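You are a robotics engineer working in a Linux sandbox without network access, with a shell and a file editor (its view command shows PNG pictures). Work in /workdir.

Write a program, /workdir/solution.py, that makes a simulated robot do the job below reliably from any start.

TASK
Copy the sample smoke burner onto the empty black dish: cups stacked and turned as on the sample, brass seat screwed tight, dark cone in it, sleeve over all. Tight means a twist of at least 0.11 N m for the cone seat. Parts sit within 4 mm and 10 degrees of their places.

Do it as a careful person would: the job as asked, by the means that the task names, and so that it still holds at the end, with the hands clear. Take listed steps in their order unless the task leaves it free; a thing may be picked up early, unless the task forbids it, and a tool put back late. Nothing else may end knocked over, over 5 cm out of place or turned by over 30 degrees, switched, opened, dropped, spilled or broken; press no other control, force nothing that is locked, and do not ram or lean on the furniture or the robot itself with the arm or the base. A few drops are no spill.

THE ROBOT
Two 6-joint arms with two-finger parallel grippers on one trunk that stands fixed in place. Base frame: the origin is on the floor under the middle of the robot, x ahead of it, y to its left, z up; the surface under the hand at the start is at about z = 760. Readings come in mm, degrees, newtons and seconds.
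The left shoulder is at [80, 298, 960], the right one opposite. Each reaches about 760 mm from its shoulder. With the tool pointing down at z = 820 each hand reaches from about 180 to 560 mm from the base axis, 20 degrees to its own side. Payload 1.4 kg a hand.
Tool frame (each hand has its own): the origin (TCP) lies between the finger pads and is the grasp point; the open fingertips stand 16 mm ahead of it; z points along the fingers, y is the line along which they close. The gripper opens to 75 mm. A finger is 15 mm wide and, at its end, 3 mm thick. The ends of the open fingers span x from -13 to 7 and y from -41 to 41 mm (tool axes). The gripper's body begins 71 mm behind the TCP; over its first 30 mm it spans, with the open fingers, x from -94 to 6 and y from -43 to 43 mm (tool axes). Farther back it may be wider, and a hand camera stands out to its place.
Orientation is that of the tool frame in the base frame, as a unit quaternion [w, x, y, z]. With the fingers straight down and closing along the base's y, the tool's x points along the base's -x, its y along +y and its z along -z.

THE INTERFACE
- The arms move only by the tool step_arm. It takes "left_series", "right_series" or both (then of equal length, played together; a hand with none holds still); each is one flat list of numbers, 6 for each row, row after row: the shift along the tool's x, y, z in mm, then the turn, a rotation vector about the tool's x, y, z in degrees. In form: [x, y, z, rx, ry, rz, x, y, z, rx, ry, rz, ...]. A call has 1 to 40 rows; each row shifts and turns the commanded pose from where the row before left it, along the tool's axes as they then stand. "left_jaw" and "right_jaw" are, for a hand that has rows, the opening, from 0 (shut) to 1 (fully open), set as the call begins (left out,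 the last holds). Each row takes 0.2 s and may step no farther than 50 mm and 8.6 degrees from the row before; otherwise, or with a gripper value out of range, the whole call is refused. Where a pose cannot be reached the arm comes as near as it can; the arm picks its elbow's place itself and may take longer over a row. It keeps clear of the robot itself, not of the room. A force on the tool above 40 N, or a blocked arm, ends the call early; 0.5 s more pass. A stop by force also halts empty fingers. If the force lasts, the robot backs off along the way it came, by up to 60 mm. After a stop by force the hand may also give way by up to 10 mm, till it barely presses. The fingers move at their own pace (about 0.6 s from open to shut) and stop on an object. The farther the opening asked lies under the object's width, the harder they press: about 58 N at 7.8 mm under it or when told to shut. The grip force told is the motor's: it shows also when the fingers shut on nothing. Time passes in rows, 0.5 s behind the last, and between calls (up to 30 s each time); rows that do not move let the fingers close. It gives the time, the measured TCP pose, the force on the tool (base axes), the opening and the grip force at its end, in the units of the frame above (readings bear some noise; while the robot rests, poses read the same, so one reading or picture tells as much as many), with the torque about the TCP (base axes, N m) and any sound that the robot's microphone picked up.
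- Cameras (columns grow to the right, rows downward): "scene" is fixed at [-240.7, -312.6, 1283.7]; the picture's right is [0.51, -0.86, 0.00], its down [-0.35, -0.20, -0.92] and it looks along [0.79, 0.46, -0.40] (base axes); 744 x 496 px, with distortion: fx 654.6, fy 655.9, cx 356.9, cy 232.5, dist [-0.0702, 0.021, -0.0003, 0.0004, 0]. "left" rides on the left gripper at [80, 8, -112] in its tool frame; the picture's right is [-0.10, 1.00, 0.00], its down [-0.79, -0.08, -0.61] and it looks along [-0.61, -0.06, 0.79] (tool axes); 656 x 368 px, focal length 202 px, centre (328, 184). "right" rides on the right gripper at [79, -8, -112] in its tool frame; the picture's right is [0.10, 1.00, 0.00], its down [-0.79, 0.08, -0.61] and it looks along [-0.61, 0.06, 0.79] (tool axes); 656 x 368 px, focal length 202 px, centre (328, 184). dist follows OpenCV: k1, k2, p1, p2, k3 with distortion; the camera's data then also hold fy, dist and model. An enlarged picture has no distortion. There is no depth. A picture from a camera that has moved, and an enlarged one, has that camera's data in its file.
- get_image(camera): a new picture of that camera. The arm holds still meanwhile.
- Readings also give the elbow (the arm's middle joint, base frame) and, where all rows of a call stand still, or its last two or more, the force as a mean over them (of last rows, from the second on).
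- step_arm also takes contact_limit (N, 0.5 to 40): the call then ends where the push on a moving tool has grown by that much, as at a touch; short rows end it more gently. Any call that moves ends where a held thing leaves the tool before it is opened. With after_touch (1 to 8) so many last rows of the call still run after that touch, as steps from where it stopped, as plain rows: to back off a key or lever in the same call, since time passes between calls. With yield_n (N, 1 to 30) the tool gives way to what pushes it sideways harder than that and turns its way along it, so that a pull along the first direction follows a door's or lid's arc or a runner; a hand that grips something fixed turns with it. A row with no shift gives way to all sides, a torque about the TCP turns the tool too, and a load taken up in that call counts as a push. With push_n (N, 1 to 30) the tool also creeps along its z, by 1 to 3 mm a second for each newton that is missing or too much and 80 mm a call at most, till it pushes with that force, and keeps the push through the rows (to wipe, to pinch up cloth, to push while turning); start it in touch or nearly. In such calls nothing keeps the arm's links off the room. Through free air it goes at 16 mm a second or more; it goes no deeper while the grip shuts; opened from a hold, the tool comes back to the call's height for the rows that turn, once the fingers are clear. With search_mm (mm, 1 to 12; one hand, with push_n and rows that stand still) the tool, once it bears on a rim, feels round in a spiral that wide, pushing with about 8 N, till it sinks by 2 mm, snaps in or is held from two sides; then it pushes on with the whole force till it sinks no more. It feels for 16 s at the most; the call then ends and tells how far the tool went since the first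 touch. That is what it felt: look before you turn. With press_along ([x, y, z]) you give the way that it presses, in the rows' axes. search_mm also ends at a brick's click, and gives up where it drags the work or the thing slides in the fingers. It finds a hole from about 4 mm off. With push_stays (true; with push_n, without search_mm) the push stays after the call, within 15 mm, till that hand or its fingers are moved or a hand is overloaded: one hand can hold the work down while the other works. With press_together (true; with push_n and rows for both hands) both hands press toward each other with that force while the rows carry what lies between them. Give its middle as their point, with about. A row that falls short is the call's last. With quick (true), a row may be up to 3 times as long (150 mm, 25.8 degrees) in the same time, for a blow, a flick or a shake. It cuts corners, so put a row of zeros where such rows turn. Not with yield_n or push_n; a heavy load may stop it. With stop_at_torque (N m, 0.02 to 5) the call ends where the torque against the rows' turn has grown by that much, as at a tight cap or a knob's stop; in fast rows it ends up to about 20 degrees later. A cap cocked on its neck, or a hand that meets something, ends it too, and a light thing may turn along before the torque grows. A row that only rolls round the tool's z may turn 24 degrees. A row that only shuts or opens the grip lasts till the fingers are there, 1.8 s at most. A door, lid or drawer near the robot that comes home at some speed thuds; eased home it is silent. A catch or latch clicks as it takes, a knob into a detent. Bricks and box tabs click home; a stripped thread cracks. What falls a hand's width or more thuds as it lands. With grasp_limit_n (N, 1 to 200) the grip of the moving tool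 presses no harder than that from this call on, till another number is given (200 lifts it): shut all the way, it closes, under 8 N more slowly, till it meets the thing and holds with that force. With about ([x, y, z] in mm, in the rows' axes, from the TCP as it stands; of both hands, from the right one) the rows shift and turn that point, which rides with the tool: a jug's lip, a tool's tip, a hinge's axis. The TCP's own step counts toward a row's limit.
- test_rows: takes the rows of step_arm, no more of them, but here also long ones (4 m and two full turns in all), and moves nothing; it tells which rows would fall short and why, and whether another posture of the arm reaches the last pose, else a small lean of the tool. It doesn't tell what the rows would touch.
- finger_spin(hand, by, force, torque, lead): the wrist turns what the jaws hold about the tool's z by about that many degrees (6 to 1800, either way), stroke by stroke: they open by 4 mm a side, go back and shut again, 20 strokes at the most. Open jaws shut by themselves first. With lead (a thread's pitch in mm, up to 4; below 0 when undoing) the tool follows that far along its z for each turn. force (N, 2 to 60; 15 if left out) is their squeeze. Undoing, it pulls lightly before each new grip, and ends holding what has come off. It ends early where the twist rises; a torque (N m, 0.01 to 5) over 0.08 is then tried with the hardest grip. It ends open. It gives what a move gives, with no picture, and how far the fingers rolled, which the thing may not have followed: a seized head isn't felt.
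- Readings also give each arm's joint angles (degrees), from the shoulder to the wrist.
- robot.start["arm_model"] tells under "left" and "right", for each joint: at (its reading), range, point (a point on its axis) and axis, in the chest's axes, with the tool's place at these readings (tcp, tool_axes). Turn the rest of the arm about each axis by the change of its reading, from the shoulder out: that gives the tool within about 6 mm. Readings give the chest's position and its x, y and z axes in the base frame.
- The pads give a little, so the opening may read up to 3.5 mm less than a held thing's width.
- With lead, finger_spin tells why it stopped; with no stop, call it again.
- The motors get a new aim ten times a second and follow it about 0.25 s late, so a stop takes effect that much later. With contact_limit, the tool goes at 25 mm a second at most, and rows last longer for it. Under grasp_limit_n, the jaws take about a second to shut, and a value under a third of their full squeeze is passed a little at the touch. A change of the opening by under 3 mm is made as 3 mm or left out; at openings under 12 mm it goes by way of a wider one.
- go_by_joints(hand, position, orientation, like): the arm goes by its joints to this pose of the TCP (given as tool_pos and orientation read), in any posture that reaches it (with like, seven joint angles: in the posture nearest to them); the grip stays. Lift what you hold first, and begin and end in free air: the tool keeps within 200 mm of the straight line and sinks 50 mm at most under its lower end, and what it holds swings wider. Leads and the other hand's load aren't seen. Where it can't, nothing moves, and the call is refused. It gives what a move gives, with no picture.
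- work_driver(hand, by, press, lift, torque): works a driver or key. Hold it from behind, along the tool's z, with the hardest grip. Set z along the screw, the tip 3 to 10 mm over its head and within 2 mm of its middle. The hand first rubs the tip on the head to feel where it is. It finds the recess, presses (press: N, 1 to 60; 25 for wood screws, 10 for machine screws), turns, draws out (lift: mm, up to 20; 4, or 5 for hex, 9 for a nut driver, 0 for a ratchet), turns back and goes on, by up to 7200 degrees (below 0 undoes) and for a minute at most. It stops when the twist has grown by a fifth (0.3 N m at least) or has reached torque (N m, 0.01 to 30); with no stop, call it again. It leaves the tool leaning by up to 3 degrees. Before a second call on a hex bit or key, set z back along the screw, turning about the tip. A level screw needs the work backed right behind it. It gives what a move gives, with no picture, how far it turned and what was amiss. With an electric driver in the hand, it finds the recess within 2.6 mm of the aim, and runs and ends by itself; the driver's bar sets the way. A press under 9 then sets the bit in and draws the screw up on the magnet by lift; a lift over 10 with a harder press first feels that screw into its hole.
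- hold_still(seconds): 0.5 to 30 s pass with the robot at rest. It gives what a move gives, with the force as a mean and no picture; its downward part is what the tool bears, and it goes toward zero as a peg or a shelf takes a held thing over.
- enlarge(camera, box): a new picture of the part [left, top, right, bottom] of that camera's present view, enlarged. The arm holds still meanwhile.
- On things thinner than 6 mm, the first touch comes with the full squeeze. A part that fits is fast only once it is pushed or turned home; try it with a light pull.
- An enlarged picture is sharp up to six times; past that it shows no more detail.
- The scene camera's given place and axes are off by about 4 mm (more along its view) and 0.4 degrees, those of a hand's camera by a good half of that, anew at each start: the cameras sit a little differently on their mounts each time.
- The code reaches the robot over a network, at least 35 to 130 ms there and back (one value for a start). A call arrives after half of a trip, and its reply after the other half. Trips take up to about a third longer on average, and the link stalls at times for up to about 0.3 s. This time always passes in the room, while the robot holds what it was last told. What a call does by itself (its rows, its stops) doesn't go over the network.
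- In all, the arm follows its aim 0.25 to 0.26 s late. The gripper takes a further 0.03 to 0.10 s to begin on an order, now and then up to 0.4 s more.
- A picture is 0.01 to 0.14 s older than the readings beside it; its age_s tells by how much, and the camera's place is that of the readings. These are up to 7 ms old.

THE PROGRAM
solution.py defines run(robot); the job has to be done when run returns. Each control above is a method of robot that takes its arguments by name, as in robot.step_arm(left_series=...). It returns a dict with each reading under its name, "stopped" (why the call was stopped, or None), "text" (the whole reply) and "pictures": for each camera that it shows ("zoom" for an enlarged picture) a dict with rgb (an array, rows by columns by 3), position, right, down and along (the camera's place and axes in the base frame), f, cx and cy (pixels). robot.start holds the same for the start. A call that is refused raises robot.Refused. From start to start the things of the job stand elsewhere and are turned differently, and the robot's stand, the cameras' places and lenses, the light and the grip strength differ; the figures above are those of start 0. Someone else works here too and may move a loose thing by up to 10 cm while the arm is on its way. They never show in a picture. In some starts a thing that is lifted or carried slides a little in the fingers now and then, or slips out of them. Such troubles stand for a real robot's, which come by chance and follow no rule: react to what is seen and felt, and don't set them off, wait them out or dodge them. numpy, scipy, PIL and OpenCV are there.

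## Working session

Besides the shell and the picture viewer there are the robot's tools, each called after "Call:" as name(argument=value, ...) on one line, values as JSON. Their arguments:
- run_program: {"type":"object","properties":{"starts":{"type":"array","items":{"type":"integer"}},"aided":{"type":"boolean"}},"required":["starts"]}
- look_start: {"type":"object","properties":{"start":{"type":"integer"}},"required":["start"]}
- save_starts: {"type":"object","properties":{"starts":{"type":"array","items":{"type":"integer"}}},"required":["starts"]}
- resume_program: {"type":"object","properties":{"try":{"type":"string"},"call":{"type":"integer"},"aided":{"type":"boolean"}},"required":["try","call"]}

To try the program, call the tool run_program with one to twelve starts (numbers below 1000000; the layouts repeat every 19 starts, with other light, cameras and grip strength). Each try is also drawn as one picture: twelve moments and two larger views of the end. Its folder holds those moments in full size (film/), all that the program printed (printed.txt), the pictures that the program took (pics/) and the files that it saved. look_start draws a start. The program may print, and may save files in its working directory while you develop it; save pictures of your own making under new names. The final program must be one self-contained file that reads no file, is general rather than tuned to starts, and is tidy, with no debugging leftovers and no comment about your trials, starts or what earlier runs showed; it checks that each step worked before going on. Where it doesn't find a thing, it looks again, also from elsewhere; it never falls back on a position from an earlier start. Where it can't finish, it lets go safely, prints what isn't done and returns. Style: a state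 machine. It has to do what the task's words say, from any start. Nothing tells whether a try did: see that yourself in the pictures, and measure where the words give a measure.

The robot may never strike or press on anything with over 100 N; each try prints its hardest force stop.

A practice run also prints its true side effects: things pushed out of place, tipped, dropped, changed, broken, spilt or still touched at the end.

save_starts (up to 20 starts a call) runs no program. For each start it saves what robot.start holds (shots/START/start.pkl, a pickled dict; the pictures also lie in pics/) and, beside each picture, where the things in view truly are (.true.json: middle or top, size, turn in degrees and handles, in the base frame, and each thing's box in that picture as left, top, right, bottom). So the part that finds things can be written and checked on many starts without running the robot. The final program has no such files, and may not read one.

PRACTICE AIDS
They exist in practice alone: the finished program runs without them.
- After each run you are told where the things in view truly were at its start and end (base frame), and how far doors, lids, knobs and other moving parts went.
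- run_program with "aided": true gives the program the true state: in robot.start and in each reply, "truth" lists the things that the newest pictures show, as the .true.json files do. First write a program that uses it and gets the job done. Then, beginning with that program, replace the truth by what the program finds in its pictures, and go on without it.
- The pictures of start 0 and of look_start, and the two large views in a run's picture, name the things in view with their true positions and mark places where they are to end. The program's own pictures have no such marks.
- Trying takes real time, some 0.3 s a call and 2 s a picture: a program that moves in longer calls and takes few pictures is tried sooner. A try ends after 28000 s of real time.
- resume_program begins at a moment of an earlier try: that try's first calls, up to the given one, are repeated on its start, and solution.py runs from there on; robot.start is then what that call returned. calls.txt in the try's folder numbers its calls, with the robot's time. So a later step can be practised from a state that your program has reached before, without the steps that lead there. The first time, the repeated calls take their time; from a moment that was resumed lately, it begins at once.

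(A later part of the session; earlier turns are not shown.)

```bash
cd /workdir && cat p4_bench.py p5_plan.py
```

```text
# ---------------------------------------------------------------------------------------------------
# The bench: where the things are, how to see them, and how to get about between them
# ---------------------------------------------------------------------------------------------------

THINGS = ("dish", "sample", "sleeve", *LEAVES, "seat", "cone")
SEARCH_AREA = ((170, -470), (650, 430))
ROBOT_BODY = [(175 - 1e5, 0, 1e5, 862), (0, 0, 35, 1500), (60, 300, 55, 1000), (60, -300, 55, 1000)]
BACK_ROW, BACK_ROW_TOP = 78.0, 835.0  # whatever stands this far behind the dish's middle is kept clear of
LOOKOUTS = [(280, 90, -10, 10), (330, 50, 30, 18), (310, 240, -45, 12), (280, 290, 5, 2)]  # x, y, yaw, tilt
LOOKOUT_HEIGHT = 990.0
DETAIL = {"seat": 3.0, "cone": 4.0}  # pixels per mm; finer pictures show only the knurl and the grain
ALL_ROUND = np.arange(0.0, 360.0, 5.0)


def hull_points(name, pose, margin):
    rings = [ring(radius + margin, z, 12, x) for x, radius, z0, z1 in solids(name) for z in (z0, z1 + margin)]
    return carry(pose, np.concatenate(rings)[:, 0])


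def cylinders(name, pose, margin):
    return [(pose @ shift(x), radius + margin, z0, z1) for x, radius, z0, z1 in solids(name)]


@dataclass
class Sighting:
    """A thing's pose in a hand's camera; its place gets better as the arm's errors become known."""
    arm: Arm
    reading: np.ndarray
    pose: np.ndarray

    def place(self):
        return self.arm.true_pose(self.reading) @ self.arm.mount @ self.pose


class Bench:
    def __init__(self, robot):
        self.robot = robot
        self.arms = [Arm(robot, hand) for hand in HANDS]
        self.calibration = Calibration(self.arms)
        self.standing = {}  # sightings of the things that stand on the table
        self.built = {}     # poses, in the dish's frame, of the parts that are on it
        self.lost = {}      # where things that are missing were last
        self.shifts = Counter()
        self.back_row = []

    def other(self, arm):
        return self.arms[1 - self.arms.index(arm)]

    def place(self, name):
        if name in self.built:
            return self.place("dish") @ self.built[name]
        return upright(self.standing[name].place())

    def places(self):
        return {name: self.place(name) for name in (*self.standing, *(self.built if "dish" in self.standing else ()))}

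    def missing(self):
        known = {*self.standing, *self.built, *(arm.load for arm in self.arms)}
        return [name for name in THINGS if name not in known]

    def lose(self, name, pose):
        self.standing.pop(name, None)
        self.built.pop(name, None)
        self.lost[name] = pose
        self.shifts[name] += 1

    def obstacles(self, but=()):
        things = [(*pose[:2, 3], radius, pose[2, 3] + top) for name, place in self.places().items() if name not in but
                  for pose, radius, _, top in cylinders(name, place, 0)]
        if "sample" in self.standing:
            plinth = np.concatenate([np.c_[CORNERS * (PLINTH_HALF - inset), 4 * [0]] for inset in (10, 30)])
            things += [(x, y, radius, z) for (x, y, z), radius in zip(carry(self.place("sample"), plinth), 4 * [13] + 4 * [31])]
        unseen = [(*pose[:2, 3], 160, TABLE + 175) for name, pose in self.lost.items()
                  if name in ("dish", "sample", "sleeve") and name in self.missing()]
        return things + unseen + self.back_row + ROBOT_BODY

    # Seeing

    def blockers(self, arm, name):
        """What may hide the thing from the hand's camera, in that camera's frame."""
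        back, blockers = inv(arm.camera), []
        for other, place in self.places().items():
            if other == "dish" and name in LEAVES:
                blockers.append((back @ place, 6.0, 0, POST_TOP))
            elif other not in (name, "dish", "sleeve", "sample"):
                blockers += cylinders(other, back @ place, 0.5)
        if arm.load not in (None, name, "sleeve"):
            blockers += cylinders(arm.load, inv(arm.mount) @ arm.held, 1.5)
        return blockers

    def measure(self, arm, name, guess, spread, turns=(0,), rolls=(0,), post=False):
        """Fits the thing's outline near the guess. Returns the fit and its picture, or twice None."""
        if arm.sees(hull_points(name, guess, 0)).mean() < 0.3:
            return None, None
        pictures = [arm.view(hull_points(name, guess, 2.5 * spread[0]))]
        if post:
            pictures.append(arm.view(carry(guess, [[0, 0, POST_TOP - 50], [0, 0, POST_TOP + 30]])))
        seen = inv(arm.camera) @ guess
        if name in DETAIL:
            pictures = [pictures[0].shrunk(DETAIL[name] * seen[2, 3] / pictures[0].focal)]
        guesses = [spin(Z, roll) @ seen @ spin(Z, turn) for roll in rolls for turn in turns]
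        fit = fit_outline(pictures, OUTLINES[name], guesses, spread, self.blockers(arm, name))
        if fit.support < 0.58 or colour_match(pictures[0], name, fit.pose)[0] < 0.25:
            return None, None
        return fit, pictures[0]

    def sight(self, arm, name, guess=None, slack=4.0, post=False):
        """Looks for a thing standing on the table, at a guessed place or else where it last was."""
        fresh, count = guess is not None, self.calibration.count(arm)
        before = self.place(name) if name in self.standing else self.lost.get(name, guess)
        guess = shift(*(guess if fresh else before)[:2, 3], foot_height(name)) @ spin(Z, heading(before))
        doubt = 4.0 if count == 0 else 1.8 if count < 4 else 0.8
        slack, square = max(slack, 3.5 * doubt), post or (fresh and name in LEAVES)
        spread = [slack, slack, (1.5 if name in DETAIL else 4) * doubt, doubt, doubt, 15 if square else 3]
        fit, picture = self.measure(arm, name, guess, spread, (0, 30, -30) if square else (0,),
                                    (0,) if count else (0, -4, 4), post)
        if fit is None:
            return False
        found = arm.camera @ fit.pose
        if abs(found[2, 3] - guess[2, 3]) > 9 * doubt or lean(found) > 4 + 2 * doubt:
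            return False
        turn = wrap(heading(guess) - heading(found))
        if name in LEAVES:
            direction, lead = peak_direction(ALL_ROUND, leaf_matches(picture, name, fit.pose, ALL_ROUND))
            if lead > 0.12 and abs(wrap(direction, 90)) < 25:
                turn = direction
            elif fresh:
                return False
        fit.pose = fit.pose @ spin(Z, 90 * round(turn / 90))
        if doubt < 1 and norm((found - before)[:2, 3]) > 10:
            self.shifts[name] += 1
        self.standing[name] = Sighting(arm, arm.reading, fit.pose)
        if fit.support > 0.7 and name not in ("sample", *DETAIL):
            self.calibration.add(arm, fit, f"{name} {self.shifts[name]}", TABLE)
        return True

    def put(self, arm, name, pose):
        """Notes that a thing has been moved to the pose."""
        self.standing[name] = Sighting(arm, arm.reading, inv(arm.camera) @ pose)
        self.shifts[name] += 1

    def confirm(self, arm, name, slack=4.0, post=False):
        """Sights a thing anew. If it is no longer there, it has to be searched for."""
        if not (self.sight(arm, name, slack=slack, post=post) or self.sight(arm, name, slack=12.0, post=post)):
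            self.lose(name, self.place(name))
            raise Setback(f"the {name} is not where it was")

    def locate_seat(self, arm):
        """Takes the place of the dish, and the seat's height, from the sight of the seat on the post."""
        spread = [4, 4, 1.5, 0.8, 0.8, 0.1]
        fit, _ = self.measure(arm, "seat", self.place("seat"), spread)
        if fit is None:
            self.confirm(arm, "dish", 8.0)
            fit, _ = self.measure(arm, "seat", self.place("seat"), spread)
        if fit is None:
            raise Setback("the seat is not seen on the post")
        found, dish = arm.camera @ fit.pose, self.place("dish")
        dish[:2, 3] = found[:2, 3]
        self.put(arm, "dish", dish)
        self.built["seat"] = shift(z=found[2, 3] - dish[2, 3])

    def inspect(self, arm, name):
        """How far a part on the dish is off its place (as a pose), or None if it is not seen."""
        fit, _ = self.measure(arm, name, self.place(name), [3, 3, 3, 3, 3, 3])
        return None if fit is None else inv(self.place(name)) @ arm.camera @ fit.pose

    def candidates(self, picture, camera, name):
        """Poses at which a picture may show the thing, without those that other things take up or hide."""
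        places, poses = self.places(), []
        for score, x, y in scan(picture, camera, name, SEARCH_AREA):
            pose = shift(x, y, foot_height(name))
            room = solids(name)[0][1]
            taken = any(norm(place[:2, 3] - [x, y]) < 0.8 * (room + solids(other)[0][1])
                        for other, place in places.items() if other != name)
            behind = "sample" in places and name != "sample" and concealed(
                carry(inv(camera) @ pose, [[0, 0, 15]]), [(inv(camera) @ places["sample"], 45, 0, 140)])[0]
            if score > 0.1 and not taken and not behind:
                poses.append(pose)
        return poses

    def search(self, arm, names, points=None):
        """Searches the hand's present view, or the part of it around the points."""
        picture, reading = arm.view(points), arm.reading
        for name in names:
            for pose in self.candidates(picture, arm.true_pose(reading) @ arm.mount, name)[:2]:
                if self.sight(arm, name, pose):
                    break

    def check_load(self, arm):
        """Measures how the held thing sits in the fingers."""
        fit, _ = self.measure(arm, arm.load, arm.pose @ arm.held, [3, 3, 3, 4, 4, 4])
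        if fit is None:
            fit, _ = self.measure(arm, arm.load, arm.pose @ arm.held, [7, 7, 7, 12, 12, 8])
        if fit is not None:
            arm.held = arm.mount @ fit.pose
        return fit is not None

    # Getting about

    def route(self, arm, goal):
        """A way up, across and down to the goal that is as low as the things on the table allow."""
        start, obstacles = arm.true_pose(arm.aim), self.obstacles((arm.load,))
        load = (arm.load, arm.held) if arm.load else None
        other = self.other(arm)
        other = other.spheres(other.pose, load=(other.load, other.held) if other.load else None)

        def raised(pose):
            poses = [shift(z=height) @ pose for height in (0, 25, 55, 90, 130, 170, 210)]
            return poses[:1] + list(itertools.takewhile(lambda higher: arm.margin(higher) > 2, poses[1:]))

        def room(way):
            return min(arm.clearance(way, obstacles, load=load).min(), arm.distance(way[::2], other).min() - 15)

        middle = np.radians(arm.azimuth((start + goal)[:3, 3] / 2))
        vias = [tool_pose([*arm.base[:2] + out * np.array([np.cos(middle), np.sin(middle)]), 1000],
                          np.degrees(middle), 12) for out in (330, 250)]
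        ends = sorted(itertools.product(raised(start), raised(goal)), key=lambda pair: pair[0][2, 3] + pair[1][2, 3])
        best = (-np.inf, None)
        for via, (a, b) in itertools.product([[], vias[:1], vias[1:]], ends):
            across = np.concatenate([arm.sweep(to, start=at) for at, to in zip([a, *via], [*via, b])])
            if arm.margin(across).min() < min(1, arm.margin(start)):
                continue
            clear = room(across)
            if clear > best[0]:
                best = (clear, np.concatenate([arm.straight(a, start=start), across, arm.straight(goal, start=b)]))
            if clear > 18:
                break
        if best[0] < 4:
            raise Setback(f"the {arm.hand} arm has no clear way")
        return best[1]

    def travel(self, arm, goal, **options):
        step = to_step(inv(arm.true_pose(arm.aim)) @ goal)
        if norm(step[:3]) > 12 or norm(step[3:]) > 4:
            arm.follow(self.route(arm, goal), still=1, **options)
        elif options:
            arm.drive([], still=3, **options)

    def park(self, arm):
        self.travel(arm, tool_pose([270, 380 * arm.side, 1000], 10 * arm.side, 10))

    def lookouts(self, arm):
        """Goes to one place after another from which the hand's camera overlooks the table."""
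        self.park(self.other(arm))
        for x, y, yaw, tilt in LOOKOUTS:
            pose = tool_pose([x, y * arm.side, LOOKOUT_HEIGHT], yaw * arm.side, tilt)
            if arm.margin(pose) > 1:
                self.travel(arm, pose)
                yield pose

    def viewpoint(self, arm, point, distance, turn=0.0, tilt=15.0, avoid=None):
        """A pose from which the camera sees the point clear of the fingers, as near as may be to the one asked."""
        turns, tilts, far = (a.ravel() for a in np.meshgrid(np.arange(-75, 76, 15), [0, 10, 20, 30, 40], [1, 1.2, 1.45]))
        poses = tool_pose(np.zeros(3), arm.azimuth(point) + turns, tilts)
        ahead = distance * far[:, None] * np.array([0, -0.24, 0.97])
        poses[:, :3, 3] = point - carry(poses @ arm.mount, ahead[:, None])[:, 0]
        room = arm.clearance(poses, self.obstacles((arm.load,)), load=(arm.load, arm.held) if arm.load else None)
        if avoid is not None:
            room = np.minimum(room, arm.distance(poses, avoid) - 20)
        cost = np.abs(turns - turn) + 1.5 * np.abs(tilts - tilt) + 100 * far
        cost[(arm.margin(poses) < 4) | (room < 25) | (poses[:, 1, 3] * arm.side < -200)] = np.inf
        return poses[cost.argmin()] if np.isfinite(cost.min()) else None

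    def nearest_arm(self, point):
        return min(self.arms, key=lambda arm: norm((arm.base - point)[:2]))

    def closest_arm(self, point):
        return min(self.arms, key=lambda arm: norm(arm.pose[:3, 3] - point))

    def go_look(self, point, distance, turn=0.0, tilt=15.0):
        """Brings a hand's camera to a view of the point, and returns that arm."""
        near = self.nearest_arm(point)
        for arm in (near, self.other(near)):
            pose = self.viewpoint(arm, point, distance, turn, tilt)
            if pose is not None:
                self.park(self.other(arm))
                self.travel(arm, pose)
                return arm
        raise Setback("no hand can get a view of the place")

    def scene_hints(self, names):
        """Points at which the fixed camera seems to show the things."""
        shot = self.robot.get_image(camera="scene")["pictures"]["scene"]
        picture, camera = Picture.of(shot), camera_pose(shot)
        return [(name, pose[:3, 3]) for name in names for pose in self.candidates(picture, camera, name)[:2]]


# ---------------------------------------------------------------------------------------------------
# Choosing grips
# ---------------------------------------------------------------------------------------------------

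PAD = 10.0  # the part of the pads that grips lies this far ahead of the TCP
YAWS = np.arange(0.0, 360.0, 10.0)


@dataclass(frozen=True)
class Handling:
    width: float     # between the pads
    opening: float
    force: float
    height: float    # of the pads above the thing's foot
    hover: float     # how far above the grip the fingers are still clear of the thing
    entry: float     # how far above the table its foot passes on the way to its place
    tilts: tuple = (0, 12, 20, 28, 36, 43)


HANDLING = {"seat": Handling(28.5, 44, 30, 13, 14, POST_TOP + 5),
            "cone": Handling(11, 30, 8, 17, 22, STACK_TOP + SEAT_HEIGHT + 5),
            "sleeve": Handling(2, 26, 58, SLEEVE_HEIGHT - 22, 38, STACK_TOP + SEAT_FLOOR + CONE_HEIGHT + 12,
                               (20, 28, 36, 44, 52)),
            **{name: Handling(21.5, 36, 25, 20.5, 14, POST_TOP + 5) for name in LEAVES}}


def grip(height, yaw, tilt):
    """The tool's pose, in a thing's frame, with the pads on the thing's axis."""
    return spin(Z, yaw) @ shift(z=height) @ tool_pose(np.zeros(3), 0, tilt) @ shift(z=-PAD)


def grips(name):
    """The ways to hold a thing (kinds by yaws), and how much each is liked."""
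    handling = HANDLING[name]
    tilts = np.array(handling.tilts, float)[:, None]
    if name == "sleeve":
        pinches = [spin(Z, YAWS) @ shift(9, side * (SLEEVE_RADIUS - SLEEVE_WALL)) @ grip(handling.height, 0, tilts)
                   for side in (1, -1)]
        return np.concatenate(pinches), np.tile(-0.4 * (tilts - 20), (2, len(YAWS)))
    beside_leaf = (np.abs(wrap(YAWS, 180)) < 25) * (name in LEAVES)
    return grip(handling.height - 3.5 * beside_leaf, YAWS, tilts), 3.0 * beside_leaf - 0.3 * np.abs(tilts - 20)


def worth(value, least, enough):
    return np.minimum(value, enough) - (100 + 5 * (least - value)) * (value < least)


def through_stroke(merits, turn):
    """For each yaw, the least merit on a clockwise stroke that starts there."""
    return np.min([np.roll(merits, steps, -1) for steps in range(int(turn / YAWS[1]) + 1)], 0)


class Planner:
    """Rates tool poses by the room that they leave the joints and the hand; below 0 they cannot be used."""

    def __init__(self, bench):
        self.bench = bench

    def merits(self, arm, name, poses, rise, but, load=None):
        way = np.array([shift(z=share * rise) @ poses for share in (0, 0.5, 1)])
        joints = arm.joints_for(way)
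        room = arm.clearance(way, self.bench.obstacles((name, *but)), HANDLING[name].opening + 6, load).min(0)
        spots = poses[..., :2, 3]
        return (worth(joint_margin(joints).min(0), 3, 15) + worth(room, 4, 18) + 25 - 100 * (spots[..., 1] * arm.side < -240)
                - 0.03 * np.abs(joints[0, ..., 5]) - 0.01 * norm(spots - arm.base[:2], axis=-1))

    def taking(self, arm, name, place):
        poses, liking = grips(name)
        rise = HANDLING[name].entry if name == "sleeve" else HANDLING[name].hover + 30
        return self.merits(arm, name, place @ poses, rise, ()) + liking

    def putting(self, arm, name, poses, target):
        rise = HANDLING[name].entry + 12 - target[2, 3]
        merits = self.merits(arm, name, self.bench.place("dish") @ target @ poses, rise, ("dish", *self.bench.built))
        return through_stroke(merits, 60) if name == "seat" else merits

    def direct(self, name, places, target):
        """For each place, the best (merit, arm, grip) with which one hand takes the thing from there to the target."""
        poses, best = grips(name)[0], [(-np.inf, None, None)] * len(places)
        for arm in self.bench.arms:
            putting = self.putting(arm, name, poses, target)
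            putting = putting if name in LEAVES else putting.max(-1, keepdims=True)
            for index, place in enumerate(places):
                taking = self.taking(arm, name, place)
                merits = 0.8 * np.minimum(taking, putting) + 0.2 * np.maximum(taking, putting)
                if merits.max() > best[index][0]:
                    best[index] = (merits.max(), arm, poses.reshape(-1, 4, 4)[merits.argmax()])
        return best

    def choose_grip(self, name, target):
        """A grip that reaches the target if there is one, else one with which the thing can be set down elsewhere."""
        place = self.bench.place(name)
        merit, arm, pose = self.direct(name, [place], target)[0]
        if merit < 0:
            merits = np.array([self.taking(arm, name, place) for arm in self.bench.arms])
            hand, *index = np.unravel_index(merits.argmax(), merits.shape)
            merit, arm, pose = merits.max(), self.bench.arms[hand], grips(name)[0][tuple(index)]
        if merit < 0:
            raise Setback(f"no hand can get at the {name}")
        return arm, pose

    def choose_turn(self, arm, target):
        """The target, turned to suit the hand if the held thing is round, or None if the hand cannot get there."""
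        turns = spin(Z, [0.0] if arm.load in LEAVES else YAWS)
        merits = self.putting(arm, arm.load, turns @ inv(arm.held), target)
        return target @ turns[merits.argmax()] if merits.max() > 0 else None

    def choose_spot(self, arm, target):
        """A free place on the table for the held thing, from which it can best be taken to the target."""
        name, (x, y) = arm.load, self.bench.place("dish")[:2, 3]
        nearest = -100 if name == "sleeve" else -130
        spots = [(x + dx, y + dy) for dx in range(nearest, -20, 35) for dy in range(-210, 211, 35)]
        spots += [tuple(self.bench.lost[name][:2, 3])] * (name in self.bench.lost)
        places = shift(*np.transpose(spots), TABLE)[:, None] @ spin(Z, YAWS[::2])
        merits = self.merits(arm, name, places @ inv(arm.held), 40, (), (name, arm.held))
        usable = np.argwhere(merits > 0)
        if name not in LEAVES:
            usable = [(spot, turn) for spot, turn in usable if turn == merits[spot].argmax()]
        usable = sorted(map(tuple, usable), key=lambda index: -merits[index])[:120]
        if not usable:
            raise Setback(f"there is no free place for the {name}")
        onward = self.direct(name, [places[index] for index in usable], target)
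        return places[max(zip(usable, onward), key=lambda pair: merits[pair[0]] + pair[1][0])[0]]

    def room_to_turn(self, arm):
        """How far the hand can turn the held seat clockwise from where it is."""
        turns = np.arange(0.0, 151.0, 10.0)
        seat = upright(arm.load_pose)
        usable = self.merits(arm, "seat", seat @ spin(Z, -turns) @ inv(seat) @ arm.pose, 10, ("dish", *self.bench.built)) > 0
        return max(40.0, turns[np.cumprod(usable).sum() - 1] * usable[0])

    def choose_stroke(self):
        """The arm, tilt, starting yaw and turn of the best stroke for screwing the seat."""
        seat, poses = shift(*self.bench.place("seat")[:3, 3]), grips("seat")
        options = []
        for arm in self.bench.arms:
            merits = self.merits(arm, "seat", seat @ poses[0], 20, ("dish", *self.bench.built)) + poses[1]
            for turn in (40, 60, 80, 100, 120):
                least = through_stroke(merits, turn)
                kind, yaw = np.unravel_index(least.argmax(), least.shape)
                options.append((least.max() + 0.25 * turn, arm, HANDLING["seat"].tilts[kind], YAWS[yaw], turn))
        merit, *stroke = max(options, key=lambda option: option[0])
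        if merit < 30:
            raise Setback("no hand has room to turn the seat")
        return stroke
```

```bash
cd /workdir && cat p6_job.py devhook.py
```

```text
# ---------------------------------------------------------------------------------------------------
# The job: a state machine in which each state returns the next one
# ---------------------------------------------------------------------------------------------------

MOST_SETBACKS = 16
PITCH = 1.3             # of the seat's thread
FREE_TURN = 1550.0      # so far the seat surely turns before it meets the cups
MOST_TURN = 4500.0
TIGHT = 0.15            # N m beyond the joints' friction; the job asks for 0.11
PRESS = 12.0            # N on the seat, so that the dish does not turn along
SLEEVE_ROOM = 1.2


class Job:
    def __init__(self, robot):
        self.robot = robot
        self.bench = Bench(robot)
        self.planner = Planner(self.bench)
        self.design = None  # the sample's cups from the bottom up, each with the heading of its leaf
        self.stroke = None
        self.turned, self.idle_twists, self.press, self.tight = 0.0, [], PRESS, False
        self.setbacks, self.done = 0, False

    def run(self):
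        state = self.begin
        while state is not None:
            try:
                state = state()
            except (Setback, self.robot.Refused) as setback:
                print(f"{state.__name__}: {setback}")
                self.setbacks += 1
                state = self.recover if self.setbacks <= MOST_SETBACKS else self.give_up

    # What comes next

    @property
    def holder(self):
        return next((arm for arm in self.bench.arms if arm.load), None)

    def parts_left(self):
        cups = [name for name, _ in self.design] if self.design else list(LEAVES)
        return [name for name in (*cups, "seat", "cone", "sleeve") if name not in self.bench.built]

    def target(self, name):
        """Where the part belongs, in the dish's frame."""
        if name not in LEAVES:
            return shift(z={"seat": STACK_TOP, "cone": STACK_TOP + SEAT_FLOOR, "sleeve": DISH_FLOOR}[name])
        names, headings = zip(*self.design)
        level, lowest = names.index(name), self.bench.built.get(names[0])
        turn = headings[0] - heading(self.bench.place("dish")) if lowest is None else heading(lowest)
        return shift(z=BOSS_TOP + level * HUB_HEIGHT) @ spin(Z, 90 * round(turn / 90) + headings[level] - headings[0])

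    def take_stock(self):
        if self.bench.missing():
            return self.search
        if self.design is None:
            return self.read_sample
        if self.holder:
            return self.deliver
        if "seat" in self.bench.built and not self.tight:
            return self.screw
        return self.fetch if self.parts_left() else self.finish

    # Finding the things

    def begin(self):
        for arm in self.bench.arms:
            x, y, z = arm.pose[:3, 3]
            if z < LOOKOUT_HEIGHT - 10:
                arm.rise(LOOKOUT_HEIGHT - 40 - z, 20)
                arm.follow(arm.straight(tool_pose([min(x, 300), y, LOOKOUT_HEIGHT], 0, 10)))
            arm.open(FULL_GAP)
        return self.survey

    def survey(self):
        """Finds the things, and from the sight of them learns the errors of the arms' joints."""
        bench = self.bench
        for arm in bench.arms:
            for _ in bench.lookouts(arm):
                if arm.mount is arm.told_mount:
                    arm.find_mount()
                known = [name for name in THINGS if name in bench.standing and name not in DETAIL]
                if bench.calibration.count(arm) == 0:
                    bench.search(arm, ["dish"])
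                    known = known[1:]
                if bench.calibration.count(arm):
                    for name in known:
                        bench.sight(arm, name, slack=8.0)
                    bench.search(arm, bench.missing())
        return self.take_stock

    def search(self):
        """Looks for what is missing: where it last was, then all over the table, then where the fixed camera hints."""
        bench = self.bench
        for name in [name for name in bench.missing() if name in bench.lost]:
            for turn in (0, 40, -40):
                if name in bench.missing():
                    point = np.r_[bench.lost[name][:2, 3], TABLE]
                    bench.search(bench.go_look(point, 330, turn, 5), [name])
        for arm in bench.arms:
            for _ in bench.lookouts(arm) if bench.missing() else ():
                for tile in arm.tiles():
                    if bench.missing():
                        bench.search(arm, bench.missing(), tile)
                if not bench.missing():
                    break
        if bench.missing():
            for arm in bench.arms:
                bench.park(arm)
            for name, point in bench.scene_hints(bench.missing()):
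                if name in bench.missing():
                    bench.search(bench.go_look(point, 330), [name])
        if bench.missing():
            self.setbacks += 4
            raise Setback("cannot find the " + ", the ".join(bench.missing()))
        return self.take_stock

    def read_sample(self):
        """Reads the order of the sample's cups from their hubs, and then where their leaves point."""
        bench, names = self.bench, list(LEAVES)
        if not bench.back_row:
            x, y = bench.place("dish")[:2, 3]
            bench.back_row = [(x + BACK_ROW + 1000, y - 40, 1000, BACK_ROW_TOP)]
        levels = shift(z=BOSS_TOP + HUB_HEIGHT * np.arange(len(names)))
        hubs, leaves = np.zeros((len(levels), len(names))), np.zeros((len(levels), len(names), len(ALL_ROUND)))
        for views, (turn, tilt) in enumerate([(-40, 20), (30, 20), (0, 30), (-70, 10), (65, 10), (0, 5)], 1):
            arm = bench.go_look(bench.place("sample")[:3, 3] + [0, 0, 70], 290, turn, tilt)
            bench.confirm(arm, "sample", 6.0)
            sample = shift(*bench.place("sample")[:3, 3])
            picture = arm.view(carry(sample, np.concatenate([ring(50, z, 12)[:, 0] for z in (BOSS_TOP, STACK_TOP)])))
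            seen = inv(arm.camera) @ sample
            column = [(seen, HUB_RADIUS + 1, 0, STACK_TOP), (seen, SEAT_RADIUS + 1, STACK_TOP, SLEEVE_HEIGHT)]
            for (level, pose), (index, name) in itertools.product(enumerate(seen @ levels), enumerate(names)):
                hubs[level, index] += colour_match(picture, name, pose)[0]
                leaves[level, index] += leaf_matches(picture, name, pose, ALL_ROUND, column)
            orders = sorted((hubs[range(len(levels)), order].sum() / views, order)
                            for order in itertools.permutations(range(len(names))))
            order = orders[-1][1]
            headings, leads = np.transpose([peak_direction(ALL_ROUND, leaves[level, index] / views)
                                            for level, index in enumerate(order)])
            square = np.degrees(np.angle(np.exp(4j * np.radians(headings)).sum())) / 4
            if views > 1 and orders[-1][0] - orders[-2][0] > 0.2 and leads.min() > 0.12 \
                    and np.abs(wrap(headings - square, 90)).max() < 20:
                self.design = [(names[index], square + 90 * round((leaf - square) / 90))
                               for index, leaf in zip(order, headings)]
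                bench.put(arm, "sample", sample @ spin(Z, square))
                return self.take_stock
        self.setbacks += 4
        raise Setback("cannot make out the sample's cups")

    # Taking a part and bringing it over

    def fetch(self):
        bench, name = self.bench, self.parts_left()[0]
        handling, planned = HANDLING[name], bench.place(name)
        arm, hold = self.planner.choose_grip(name, self.target(name))
        if name == "sleeve":
            self.post_watch(arm, planned @ hold)
        else:
            bench.park(bench.other(arm))
        bench.travel(arm, shift(z=handling.hover + 30) @ planned @ hold, opening=handling.opening + 6)
        bench.confirm(arm, name)
        moved = to_step(inv(planned) @ bench.place(name))
        if norm(moved[:2]) > 10 or abs(moved[5]) > 15:
            return self.fetch
        arm.reach(shift(z=handling.hover) @ bench.place(name) @ hold, 1.5, 10, opening=handling.opening)
        bench.confirm(arm, name, 3.0)
        place = bench.place(name)
        arm.reach(place @ hold, 0.9, 5)
        arm.shut(handling.force)
        if abs(arm.gap - handling.width) > 3.5:
            self.back_off(arm, handling.opening)
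            raise Setback(f"the fingers missed the {name}")
        bench.lose(name, place)
        arm.take(name, place)
        arm.rise(25)
        self.mind_load(arm)
        return self.deliver

    def mind_load(self, arm):
        if not self.bench.check_load(arm):
            if arm.gap < HANDLING[arm.load].width - 4 or arm.load == "sleeve":
                raise Setback(f"the {arm.load} is no longer in the fingers")

    def deliver(self):
        name = self.holder.load
        if self.planner.choose_turn(self.holder, self.target(name)) is None:
            return self.set_aside
        return {"seat": self.start_seat, "cone": self.set_cone, "sleeve": self.lower_sleeve}.get(name, self.stack_cup)

    def set_aside(self):
        """Sets the held part down where, and turned so that, a new grip can bring it to its place."""
        bench, arm = self.bench, self.holder
        name = arm.load
        spot = self.planner.choose_spot(arm, self.target(name))
        bench.park(bench.other(arm))
        bench.travel(arm, shift(z=20) @ spot @ inv(arm.held))
        self.mind_load(arm)
        arm.reach(shift(z=6) @ spot @ inv(arm.held), 1.5, 5)
        arm.nudge(shift(z=-2) @ spot @ inv(arm.held), pace=2, still=2)
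        bench.put(arm, name, shift(*arm.load_pose[:2, 3], TABLE) @ spin(Z, heading(arm.load_pose)))
        self.back_off(arm, HANDLING[name].opening, HANDLING[name].hover + 30)
        return self.take_stock

    def back_off(self, arm, opening, height=30.0):
        arm.open(opening)
        arm.load = None
        arm.rise(height)

    def hover(self, arm, target, locate):
        """Brings the held part over its target, judging both in the same camera. Returns the turned target."""
        bench, target = self.bench, self.planner.choose_turn(arm, target)
        above = shift(z=HANDLING[arm.load].entry - target[2, 3]) @ target
        bench.park(bench.other(arm))
        planned = bench.place("dish")
        bench.travel(arm, shift(z=12) @ planned @ above @ inv(arm.held))
        self.mind_load(arm)
        locate()
        if norm((bench.place("dish") - planned)[:2, 3]) > 12:
            raise Setback("the dish has been moved")
        for _ in range(4):
            arm.reach(bench.place("dish") @ above @ inv(arm.held), 0.6, 4)
            self.mind_load(arm)
            locate()
            miss = to_step(inv(bench.place("dish") @ above) @ arm.load_pose)
            if norm(miss[:2]) < 0.8 and norm(miss[3:5]) < 1.0 and abs(miss[5]) < 1.5:
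                break
        return target

    def sink(self, arm, target, heights, lag=4.0):
        """Lowers the held part along the post's axis, height by height. Tells whether it followed."""
        dish = self.bench.place("dish")
        for height in heights:
            arm.nudge(dish @ shift(z=height - target[2, 3]) @ target @ inv(arm.held), pace=3, still=1)
            if (inv(dish) @ arm.load_pose)[2, 3] > height + lag:
                return False
        return True

    def lift_off(self, arm):
        """Draws the held part straight up until it is clear of the post."""
        arm.rise(TABLE + HANDLING[arm.load].entry + 8 - (arm.true_pose(arm.aim) @ arm.held)[2, 3], 5)

    # The cups

    def stack_cup(self):
        bench, arm = self.bench, self.holder
        name = arm.load
        target = self.hover(arm, self.target(name), lambda: bench.confirm(arm, "dish", post=True))
        final = target[2, 3]
        heights = [POST_TOP - 7, POST_SHOULDER - 6, *np.arange(POST_SHOULDER - 24, final + 4, -18), final + 1, final - 1]
        if not self.sink(arm, target, heights):
            self.lift_off(arm)
            raise Setback(f"the {name} does not slide down the post")
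        bench.built[name] = target
        self.back_off(arm, HANDLING[name].opening - 4, POST_TOP - final - 2)
        return self.check_cup

    def check_cup(self):
        bench = self.bench
        name = [name for name in bench.built if name in LEAVES][-1]
        arm = bench.closest_arm(bench.place(name)[:3, 3])
        bench.confirm(arm, "dish")
        found = bench.inspect(arm, name)
        if found is None or norm(found[:3, 3]) > 4:
            print("the cup is not seen in its place")
        return self.take_stock

    # The seat

    def start_seat(self):
        """Sets the seat on the stud, gives it a first stroke, and tries with a light pull whether the thread has taken."""
        bench, arm = self.bench, self.holder
        target = self.hover(arm, self.target("seat"), lambda: bench.confirm(arm, "dish", post=True))
        self.sink(arm, target, [POST_TOP + 1, POST_TOP - 3])
        arm.rise(-5, 3)
        turn = self.planner.room_to_turn(arm)
        arm.follow(arm.circle(arm.load_aim, -turn, -PITCH * turn / 360, 6), still=1)
        before = self.seat_height(arm)
        pull = arm.pose[2, 3] - arm.true_pose(arm.aim)[2, 3] + 10
        arm.rise(pull, 4, still=2)
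        if max(before, self.seat_height(arm) - 3) > min(before, POST_TOP + 2):
            self.lift_off(arm)
            raise Setback("the seat's thread has not taken")
        arm.rise(-10, 4, still=1)
        bench.built["seat"] = shift(z=before)
        self.turned, self.stroke, self.tight = turn, None, False
        arm.open(HANDLING["seat"].opening)
        arm.load = None
        return self.screw

    def seat_height(self, arm):
        self.mind_load(arm)
        fit, _ = self.bench.measure(arm, "dish", self.bench.place("dish"), [4, 4, 4, 2, 2, 0.1])
        return (inv(self.bench.place("dish") if fit is None else arm.camera @ fit.pose) @ arm.load_pose)[2, 3]

    def grasp_seat(self, arm, yaw, tilt, force):
        """Takes hold of the seat on the post; if the open fingers are still around it, they swing round it."""
        bench, handling = self.bench, HANDLING["seat"]

        def hold(yaws=yaw, tilts=tilt):
            return shift(*bench.place("seat")[:3, 3]) @ grip(handling.height, yaws, tilts)

        bench.park(bench.other(arm))
        if norm((arm.pose @ shift(z=PAD) - hold() @ shift(z=PAD))[:3, 3]) < 12:
            forward_yaw = arm.azimuth(hold()[:3, 3])
            now = heading(arm.pose @ FINGERS_DOWN)
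            turn = wrap(yaw - forward_yaw) - wrap(now - forward_yaw)
            lean_now = 180 - lean(arm.pose)
            shares = eased(int((abs(turn) + abs(tilt - lean_now)) / 5.2) + 2)
            arm.follow(hold(now + turn * shares, lean_now + (tilt - lean_now) * shares), still=1)
        else:
            bench.travel(arm, shift(z=35) @ hold(), opening=handling.opening)
            bench.locate_seat(arm)
            arm.reach(hold(), 2.0, 6)
        bench.locate_seat(arm)
        arm.settle(hold(), 1.0, 3)
        arm.shut(force)
        if abs(arm.gap - handling.width) > 3:
            self.back_off(arm, handling.opening)
            raise Setback("the fingers missed the seat")
        arm.held = arm.centred(bench.place("seat"))

    def screw(self):
        """One stroke. Near the end of the thread the hand presses the dish down and feels for the twist to rise."""
        bench = self.bench
        self.stroke = self.stroke or self.planner.choose_stroke()
        arm, tilt, yaw, turn = self.stroke
        if self.turned > MOST_TURN:
            self.setbacks = MOST_SETBACKS
            raise Setback("the seat does not get tight")
        near_end = self.turned > FREE_TURN or bench.built["seat"][2, 3] < STACK_TOP + 1.5
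        self.grasp_seat(arm, yaw, tilt, 58 if near_end else 20)
        start, depth = heading(arm.pose @ FINGERS_DOWN), arm.give(self.press) if near_end else 2.0
        arm.rise(-depth)
        if near_end:
            stop = arm.play(arm.readings_for(arm.circle(arm.load_aim, -turn, 0, 5)), still=2, stop_at_torque=0.12)
        else:
            stop = arm.play(arm.readings_for(arm.circle(arm.load_aim, -turn)), still=2)
        turned = wrap(start - heading(arm.pose @ FINGERS_DOWN))
        self.turned += turned
        bench.built["seat"] = shift(z=max(STACK_TOP, bench.built["seat"][2, 3] - PITCH * turned / 360))
        if stop and near_end:
            return self.tighten
        if not stop:
            self.idle_twists.append(arm.twist)
            if near_end:
                arm.rise(depth, 12, still=1)
        arm.open(HANDLING["seat"].opening)
        return self.screw

    def tighten(self):
        """Twists on by small steps until the twist, less the joints' friction, stays above what is asked."""
        arm = self.stroke[0]
        depth, idle, twists = arm.give(self.press), np.median(self.idle_twists or [0.08]), []
        arm.rise(-depth, still=2)
        for _ in range(9):
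            arm.follow(arm.circle(arm.load_aim, -2), still=3)
            twists.append(arm.twist - idle)
            if len(twists) > 2 and min(twists[-2:]) > TIGHT:
                self.tight = True
                break
        slack = wrap(heading(arm.pose @ FINGERS_DOWN) - heading(arm.true_pose(arm.aim) @ FINGERS_DOWN))
        arm.follow(arm.circle(arm.load_aim, slack), still=1)
        arm.rise(depth, 12, still=1)
        arm.open(HANDLING["seat"].opening)
        print(f"twist on the seat: {max(twists):.2f} N m")
        if not self.tight:
            self.press += 2 * (max(twists) > TIGHT / 2)
            return self.screw
        arm.rise(30)
        return self.check_stack

    def check_stack(self):
        bench, arm = self.bench, self.stroke[0]
        bench.confirm(arm, "dish")
        bench.locate_seat(arm)
        if bench.built["seat"][2, 3] > STACK_TOP + 2.5:
            print("the seat is not down")
        bench.built["seat"] = self.target("seat")
        return self.take_stock

    # The cone

    def set_cone(self):
        bench, arm = self.bench, self.holder
        target = self.hover(arm, self.target("cone"), lambda: bench.locate_seat(arm))
        final = target[2, 3]
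        if not self.sink(arm, target, [final + 3, final - 1], 3.5):
            self.lift_off(arm)
            raise Setback("the cone does not go into the seat")
        bench.built["cone"] = target
        self.back_off(arm, HANDLING["cone"].opening, 30)
        bench.locate_seat(arm)
        found = bench.inspect(arm, "cone")
        if found is None or norm(found[:2, 3]) > 3.5 or lean(found) > 7:
            print("the cone is not seen in its place")
        return self.take_stock

    # The sleeve

    def post_watch(self, arm, start):
        """Brings the other hand's camera to where it sees both the dish and the sleeve over it."""
        bench, watcher = self.bench, self.bench.other(arm)
        dish = bench.place("dish")
        hold = inv(bench.place("sleeve")) @ start if arm.load is None else inv(arm.held)
        over = shift(*dish[:3, 3]) @ spin(Z, arm.azimuth(dish[:3, 3]) - heading(hold @ FINGERS_DOWN) + np.array([-30, 0, 30]))
        way = np.concatenate([shift(z=z) @ over @ hold for z in (0, 80, 160)] + [[start, shift(z=150) @ start]])
        pose = bench.viewpoint(watcher, dish[:3, 3] + [0, 0, 110], 340, 0, 20, arm.spheres(way, load=("sleeve", inv(hold))))
        if pose is None:
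            raise Setback("the free hand cannot get a view of the dish")
        if arm.load is None:
            bench.park(arm)
        bench.travel(watcher, pose, opening=FULL_GAP)
        bench.confirm(watcher, "dish", 6.0)

    def watch_sleeve(self, arm, slack):
        """Measures, with the other hand's camera, how the sleeve hangs in the fingers."""
        watcher = self.bench.other(arm)
        for doubt in (1, 3):
            fit, _ = self.bench.measure(watcher, "sleeve", arm.load_pose, np.array([slack, slack, slack, 2, 2, 0.1]) * doubt)
            if fit is not None:
                arm.held = inv(arm.pose) @ watcher.camera @ fit.pose
                return
        raise Setback("the sleeve is not seen in the fingers")

    def lower_sleeve(self):
        bench, arm = self.bench, self.holder
        watcher, entry = bench.other(arm), HANDLING["sleeve"].entry
        target = self.planner.choose_turn(arm, self.target("sleeve"))

        def goal(height):
            return bench.place("dish") @ shift(z=height - DISH_FLOOR) @ target @ inv(arm.held)

        bench.travel(arm, goal(entry + 12))
        bench.confirm(watcher, "dish")
        for height, room in ((entry + 6, 4), (STACK_TOP, 3), (58, 2), (36, SLEEVE_ROOM), (20, SLEEVE_ROOM), (10, SLEEVE_ROOM)):
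            for _ in range(4):
                arm.reach(goal(height), room, 8)
                self.watch_sleeve(arm, 4)
                miss = to_step(inv(goal(height) @ arm.held) @ arm.load_pose)
                if miss[2] > 6 or (norm(miss[:2]) < room and norm(miss[3:5]) < room):
                    break
            if miss[2] > 6:
                self.lift_off(arm)
                raise Setback("the sleeve does not go down")
        arm.nudge(goal(DISH_FLOOR - 3), pace=2, still=2)
        bench.built["sleeve"] = target
        self.back_off(arm, HANDLING["sleeve"].opening - 6, 50)
        bench.confirm(watcher, "dish")
        found = bench.inspect(watcher, "sleeve")
        if found is None or norm(found[:3, 3]) > 3:
            print("the sleeve is not seen in its place")
        return self.take_stock

    # Endings

    def recover(self):
        """After a setback: finds out what the hands still hold, and gets them clear."""
        bench = self.bench
        self.stroke = None
        for arm in bench.arms:
            arm.play([], still=2)
            if arm.load and (arm.gap < HANDLING[arm.load].width - 4 or not bench.check_load(arm)):
                bench.lose(arm.load, arm.load_pose)
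                arm.load = None
        return self.take_stock

    def finish(self):
        for arm in self.bench.arms:
            self.bench.park(arm)
        print("the burner is built")

    def give_up(self):
        print("not done: " + ", ".join(self.parts_left()))


def run(robot):
    Job(robot).run()


# ---- dev hooks
import pickle, time, os, traceback
np.set_printoptions(precision=1, suppress=True, linewidth=200, floatmode='fixed')
class Rec:
    def __init__(s, robot):
        s.r = robot; s.start = robot.start; s.Refused = robot.Refused; s.log = [('start', {}, s.strip(robot.start))]; s.clock = 0
    def strip(s, r):
        d = dict(r); d['pictures'] = {c: {k: v for k, v in p.items() if k != 'rgb'} for c, p in r.get('pictures', {}).items()}
        return d
    def __getattr__(s, n):
        def f(**k):
            r = getattr(s.r, n)(**k); s.log.append((n, k, s.strip(r))); s.clock = r.get('clock', s.clock)
            snd = [l for l in r['text'].split('\n') if 'sound' in l.lower() or 'heard' in l.lower() or 'out of reach' in l]
            if snd or r['stopped']: say('!!', snd, r['stopped'])
            return r
        return f
REC = [None]; LOG = []; NFIT = [0]; FITS = []
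def say(*a): LOG.append('#%d ' % (len(REC[0].log) - 1) + ' '.join(str(x) for x in a))
_print = print
def print(*a): say('>>', *a); _print('#%d' % (len(REC[0].log) - 1), *a)
_fit_outline = fit_outline; LAST = [None]
def fit_outline(pictures, outline, guesses, spread, blockers=(), tries=3):
    fit = _fit_outline(pictures, outline, guesses, spread, blockers, tries); LAST[0] = (fit, pictures)
    p = pictures[-1]; k = 656 / p.rgb.shape[1]; im = cv2.resize(p.rgb[:, :, ::-1], None, fx=k, fy=k)
    for T, c in ((guesses[0], (255, 128, 0)), (fit.pose, (0, 0, 255))):
        U = p.project(visible_pieces(outline, T, blockers)[:, 0]); U = U[p.shows(U)] if len(U) else U
        for u in U[::(4 if c[0] else 1)]: cv2.circle(im, tuple(int(((x + .5) * k - .5) * 16) for x in u), 14, c, -1, cv2.LINE_AA, 4)
    cv2.putText(im, '%.2f n%d' % (fit.support, fit.count), (5, 360), 0, .6, (0, 255, 255), 2)
    cv2.imwrite('fit_%03d.jpg' % (len(REC[0].log) - 1), im, [1, 80])
    return fit
def hook(cls, name, after):
    f = getattr(cls, name)
    def g(self, *a, **k):
        out = f(self, *a, **k); after(self, out, *a, **k); return out
    g.__name__ = name; setattr(cls, name, g)
_measure = Bench.measure
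def measure(self, arm, name, guess, spread, *a, **k):
    LAST[0] = None; out = _measure(self, arm, name, guess, spread, *a, **k)
    if LAST[0] is None: return out
    fit, pics = LAST[0]; P = arm.camera @ fit.pose; col = colour_match(pics[0], name, fit.pose)[0]
    say(arm.hand[0], name, 'OK' if out[0] else 'NO', 'sup %.2f n%d col %.2f' % (fit.support, fit.count, col), 'd', to_step(inv(guess) @ P)[[0, 1, 2, 5]], 'at', P[:3, 3], 'h %.0f lean %.1f' % (heading(P), lean(P)), 'held' if arm.load == name else '')
    FITS.append((len(REC[0].log) - 1, arm.hand, name, bool(out[0]), fit.support, col, arm.camera, fit.pose, arm.load))
    return out
Bench.measure = measure
SCANS = []
def _cand(self, out, picture, camera, name):
    SCANS.append((len(REC[0].log) - 1, name, camera)); say('cand', name, [tuple(int(v) for v in p[:2, 3]) for p in out[:4]])
hook(Bench, 'candidates', _cand)
hook(Arm, 'shut', lambda s, out, f: say(s.hand[0], 'shut', s.gap))
hook(Arm, 'settle', lambda s, out, g, *a: say(s.hand[0], 'settled', s.miss(g), 'F', s.force))
hook(Planner, 'choose_grip', lambda s, out, n, t: say('grip', n, out[0].hand, 'tilt %.0f' % (180 - lean(out[1]))))
hook(Planner, 'choose_stroke', lambda s, out: say('stroke', out[0].hand, out[1:]))
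hook(Planner, 'choose_spot', lambda s, out, *a: say('spot', out[:3, 3], heading(out)))
_nudge = Arm.nudge
hook(Job, 'sink', lambda s, out, arm, t, h, *a: say('sink', out, to_step(inv(s.bench.place('dish') @ t) @ arm.load_pose), 'F', arm.force))
_peak = peak_direction
def peak_direction(t, m):
    out = _peak(t, m); say('   leaf %.0f lead %.2f' % out); return out
def run(robot):
    r = REC[0] = Rec(robot); job = Job(r); t0 = time.time()
    for n in 'begin survey search read_sample fetch set_aside stack_cup check_cup start_seat screw tighten check_stack set_cone lower_sleeve recover finish give_up'.split():
        if not hasattr(job, n): continue
        def wrapped(n=n, f=getattr(job, n)):
            say('==', n, 't %.0f' % r.clock, *(['turned %.0f' % job.turned, 'idle', np.array(job.idle_twists[-1:]) * 100] if n in ('screw', 'tighten') else [])); return f()
        wrapped.__name__ = n; setattr(job, n, wrapped)
    try: job.run()
    except Exception: print(traceback.format_exc()[-700:])
    finally:
        say('design', job.design, 'models', [a.model for a in job.bench.arms], 'real %.0f s' % (time.time() - t0))
        pickle.dump(r.log, open('log.pkl', 'wb')); pickle.dump((FITS, SCANS), open('fits.pkl', 'wb')); open('trace.txt', 'w').write('\n'.join(LOG) + '\n')
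```

Call:
run_program(starts=[0,1])

```text
start 0: the program ran to its end; ended at 180 s after 176 calls; force stops 0; side effects: smoke large is still touched; picture: runs/011_start0/film.png
truly, at the start (base frame, mm): burner dish middle [485.0, 90.0, 809.0], turned -92.0 degrees; large leaf cup middle [371.0, 37.0, 772.0], turned -99.0 degrees; medium leaf cup middle [354.0, 214.0, 772.0], turned 179.0 degrees; small leaf cup middle [359.0, 115.0, 772.0], turned -174.0 degrees; backflow cone middle [357.0, 298.0, 776.0], turned -98.0 degrees; wind sleeve middle [510.0, -60.0, 830.0], turned 90.0 degrees; cone seat middle [369.0, -39.0, 769.0], turned -44.0 degrees; sample burner middle [482.0, 266.0, 846.0], turned -103.0 degrees; incense cone middle [628.0, -156.0, 783.0], turned -150.0 degrees; incense cone middle [630.0, -137.0, 783.0], turned -110.0 degrees; incense cone middle [648.0, -158.0, 783.0], turned 50.0 degrees; incense cone middle [632.0, -118.0, 783.0], turned -70.0 degrees; incense cone middle [682.0, -383.0, 782.0], turned 30.0 degrees; incense cone middle [649.0, -139.0, 783.0], turned 90.0 degrees; tub lid middle [660.0, -130.0, 817.0], turned 85.0 degrees; incense cone middle [667.0, -160.0, 783.0], turned -110.0 degrees
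truly, at the end (base frame, mm): burner dish middle [485.0, 90.0, 809.0], turned -92.0 degrees; large leaf cup middle [484.0, 70.0, 882.0], turned -91.0 degrees; medium leaf cup middle [354.0, 214.0, 772.0], turned 179.0 degrees; small leaf cup middle [359.0, 115.0, 772.0], turned -174.0 degrees; backflow cone middle [357.0, 298.0, 776.0], turned -98.0 degrees; wind sleeve middle [510.0, -60.0, 830.0], turned 90.0 degrees; cone seat middle [369.0, -39.0, 769.0], turned -44.0 degrees; sample burner middle [482.0, 266.0, 846.0], turned -103.0 degrees; broken cone middle [649.0, 59.0, 781.0], turned 140.0 degrees; reject bowl middle [655.0, 50.0, 794.0], turned 90.0 degrees; incense cone middle [634.0, -98.0, 783.0], turned -30.0 degrees; incense cone middle [653.0, -100.0, 783.0], turned 170.0 degrees; incense cone middle [632.0, -118.0, 783.0], turned -70.0 degrees; tub lid middle [660.0, -130.0, 817.0], turned 85.0 degrees; incense cone middle [651.0, -119.0, 783.0], turned 130.0 degrees; incense cone middle [672.0, -102.0, 783.0], turned 10.0 degrees
truly, parts that move: ink pad lid turns from 0 (shut) to 170 (open) degrees: -0 at the start, -0 to -0 on the way, -0 at the end
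#85 read_sample: cannot make out the sample's cups
#105 read_sample: cannot make out the sample's cups
#125 read_sample: cannot make out the sample's cups
#159 stack_cup: the green cup does not slide down the post
#176 stack_cup: the green cup does not slide down the post
#176 not done: green cup, teal cup, pink cup, seat, cone, sleeve

start 1: the program ran to its end; ended at 146 s after 145 calls; force stops 0; side effects: none; picture: runs/011_start1/film.png
truly, at the start (base frame, mm): burner dish middle [528.0, 47.0, 809.0], turned -89.0 degrees; large leaf cup middle [408.0, -172.0, 772.0], turned 129.0 degrees; medium leaf cup middle [386.0, 264.0, 772.0], turned 92.0 degrees; small leaf cup middle [440.0, 164.0, 772.0], turned 68.0 degrees; backflow cone middle [417.0, 99.0, 776.0], turned -29.0 degrees; wind sleeve middle [544.0, -126.0, 830.0], turned 98.0 degrees; cone seat middle [413.0, -86.0, 769.0], turned 23.0 degrees; sample burner middle [571.0, 218.0, 846.0], turned -86.0 degrees
truly, at the end (base frame, mm): burner dish middle [528.0, 47.0, 809.0], turned -89.0 degrees; large leaf cup middle [408.0, -172.0, 772.0], turned 129.0 degrees; medium leaf cup middle [386.0, 264.0, 772.0], turned 92.0 degrees; small leaf cup middle [440.0, 164.0, 772.0], turned 68.0 degrees; backflow cone middle [417.0, 99.0, 776.0], turned -29.0 degrees; wind sleeve middle [544.0, -126.0, 830.0], turned 98.0 degrees; cone seat middle [413.0, -86.0, 769.0], turned 23.0 degrees; sample burner middle [571.0, 218.0, 846.0], turned -86.0 degrees; ink pad lid middle [766.0, 235.0, 778.0], turned to -0.0 degrees (shut 0.0, open 170.0); ink pad middle [766.0, 235.0, 768.0], turned 90.0 degrees; broken cone middle [699.0, 9.0, 781.0], turned 140.0 degrees; reject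 bowl middle [705.0, 0.0, 794.0], turned 90.0 degrees
truly, parts that move: ink pad lid turns from 0 (shut) to 170 (open) degrees: -0 at the start, -0 to -0 on the way, -0 at the end
#85 read_sample: cannot make out the sample's cups
#105 read_sample: cannot make out the sample's cups
#125 read_sample: cannot make out the sample's cups
#145 read_sample: cannot make out the sample's cups
#145 not done: green cup, teal cup, pink cup, seat, cone, sleeve
```

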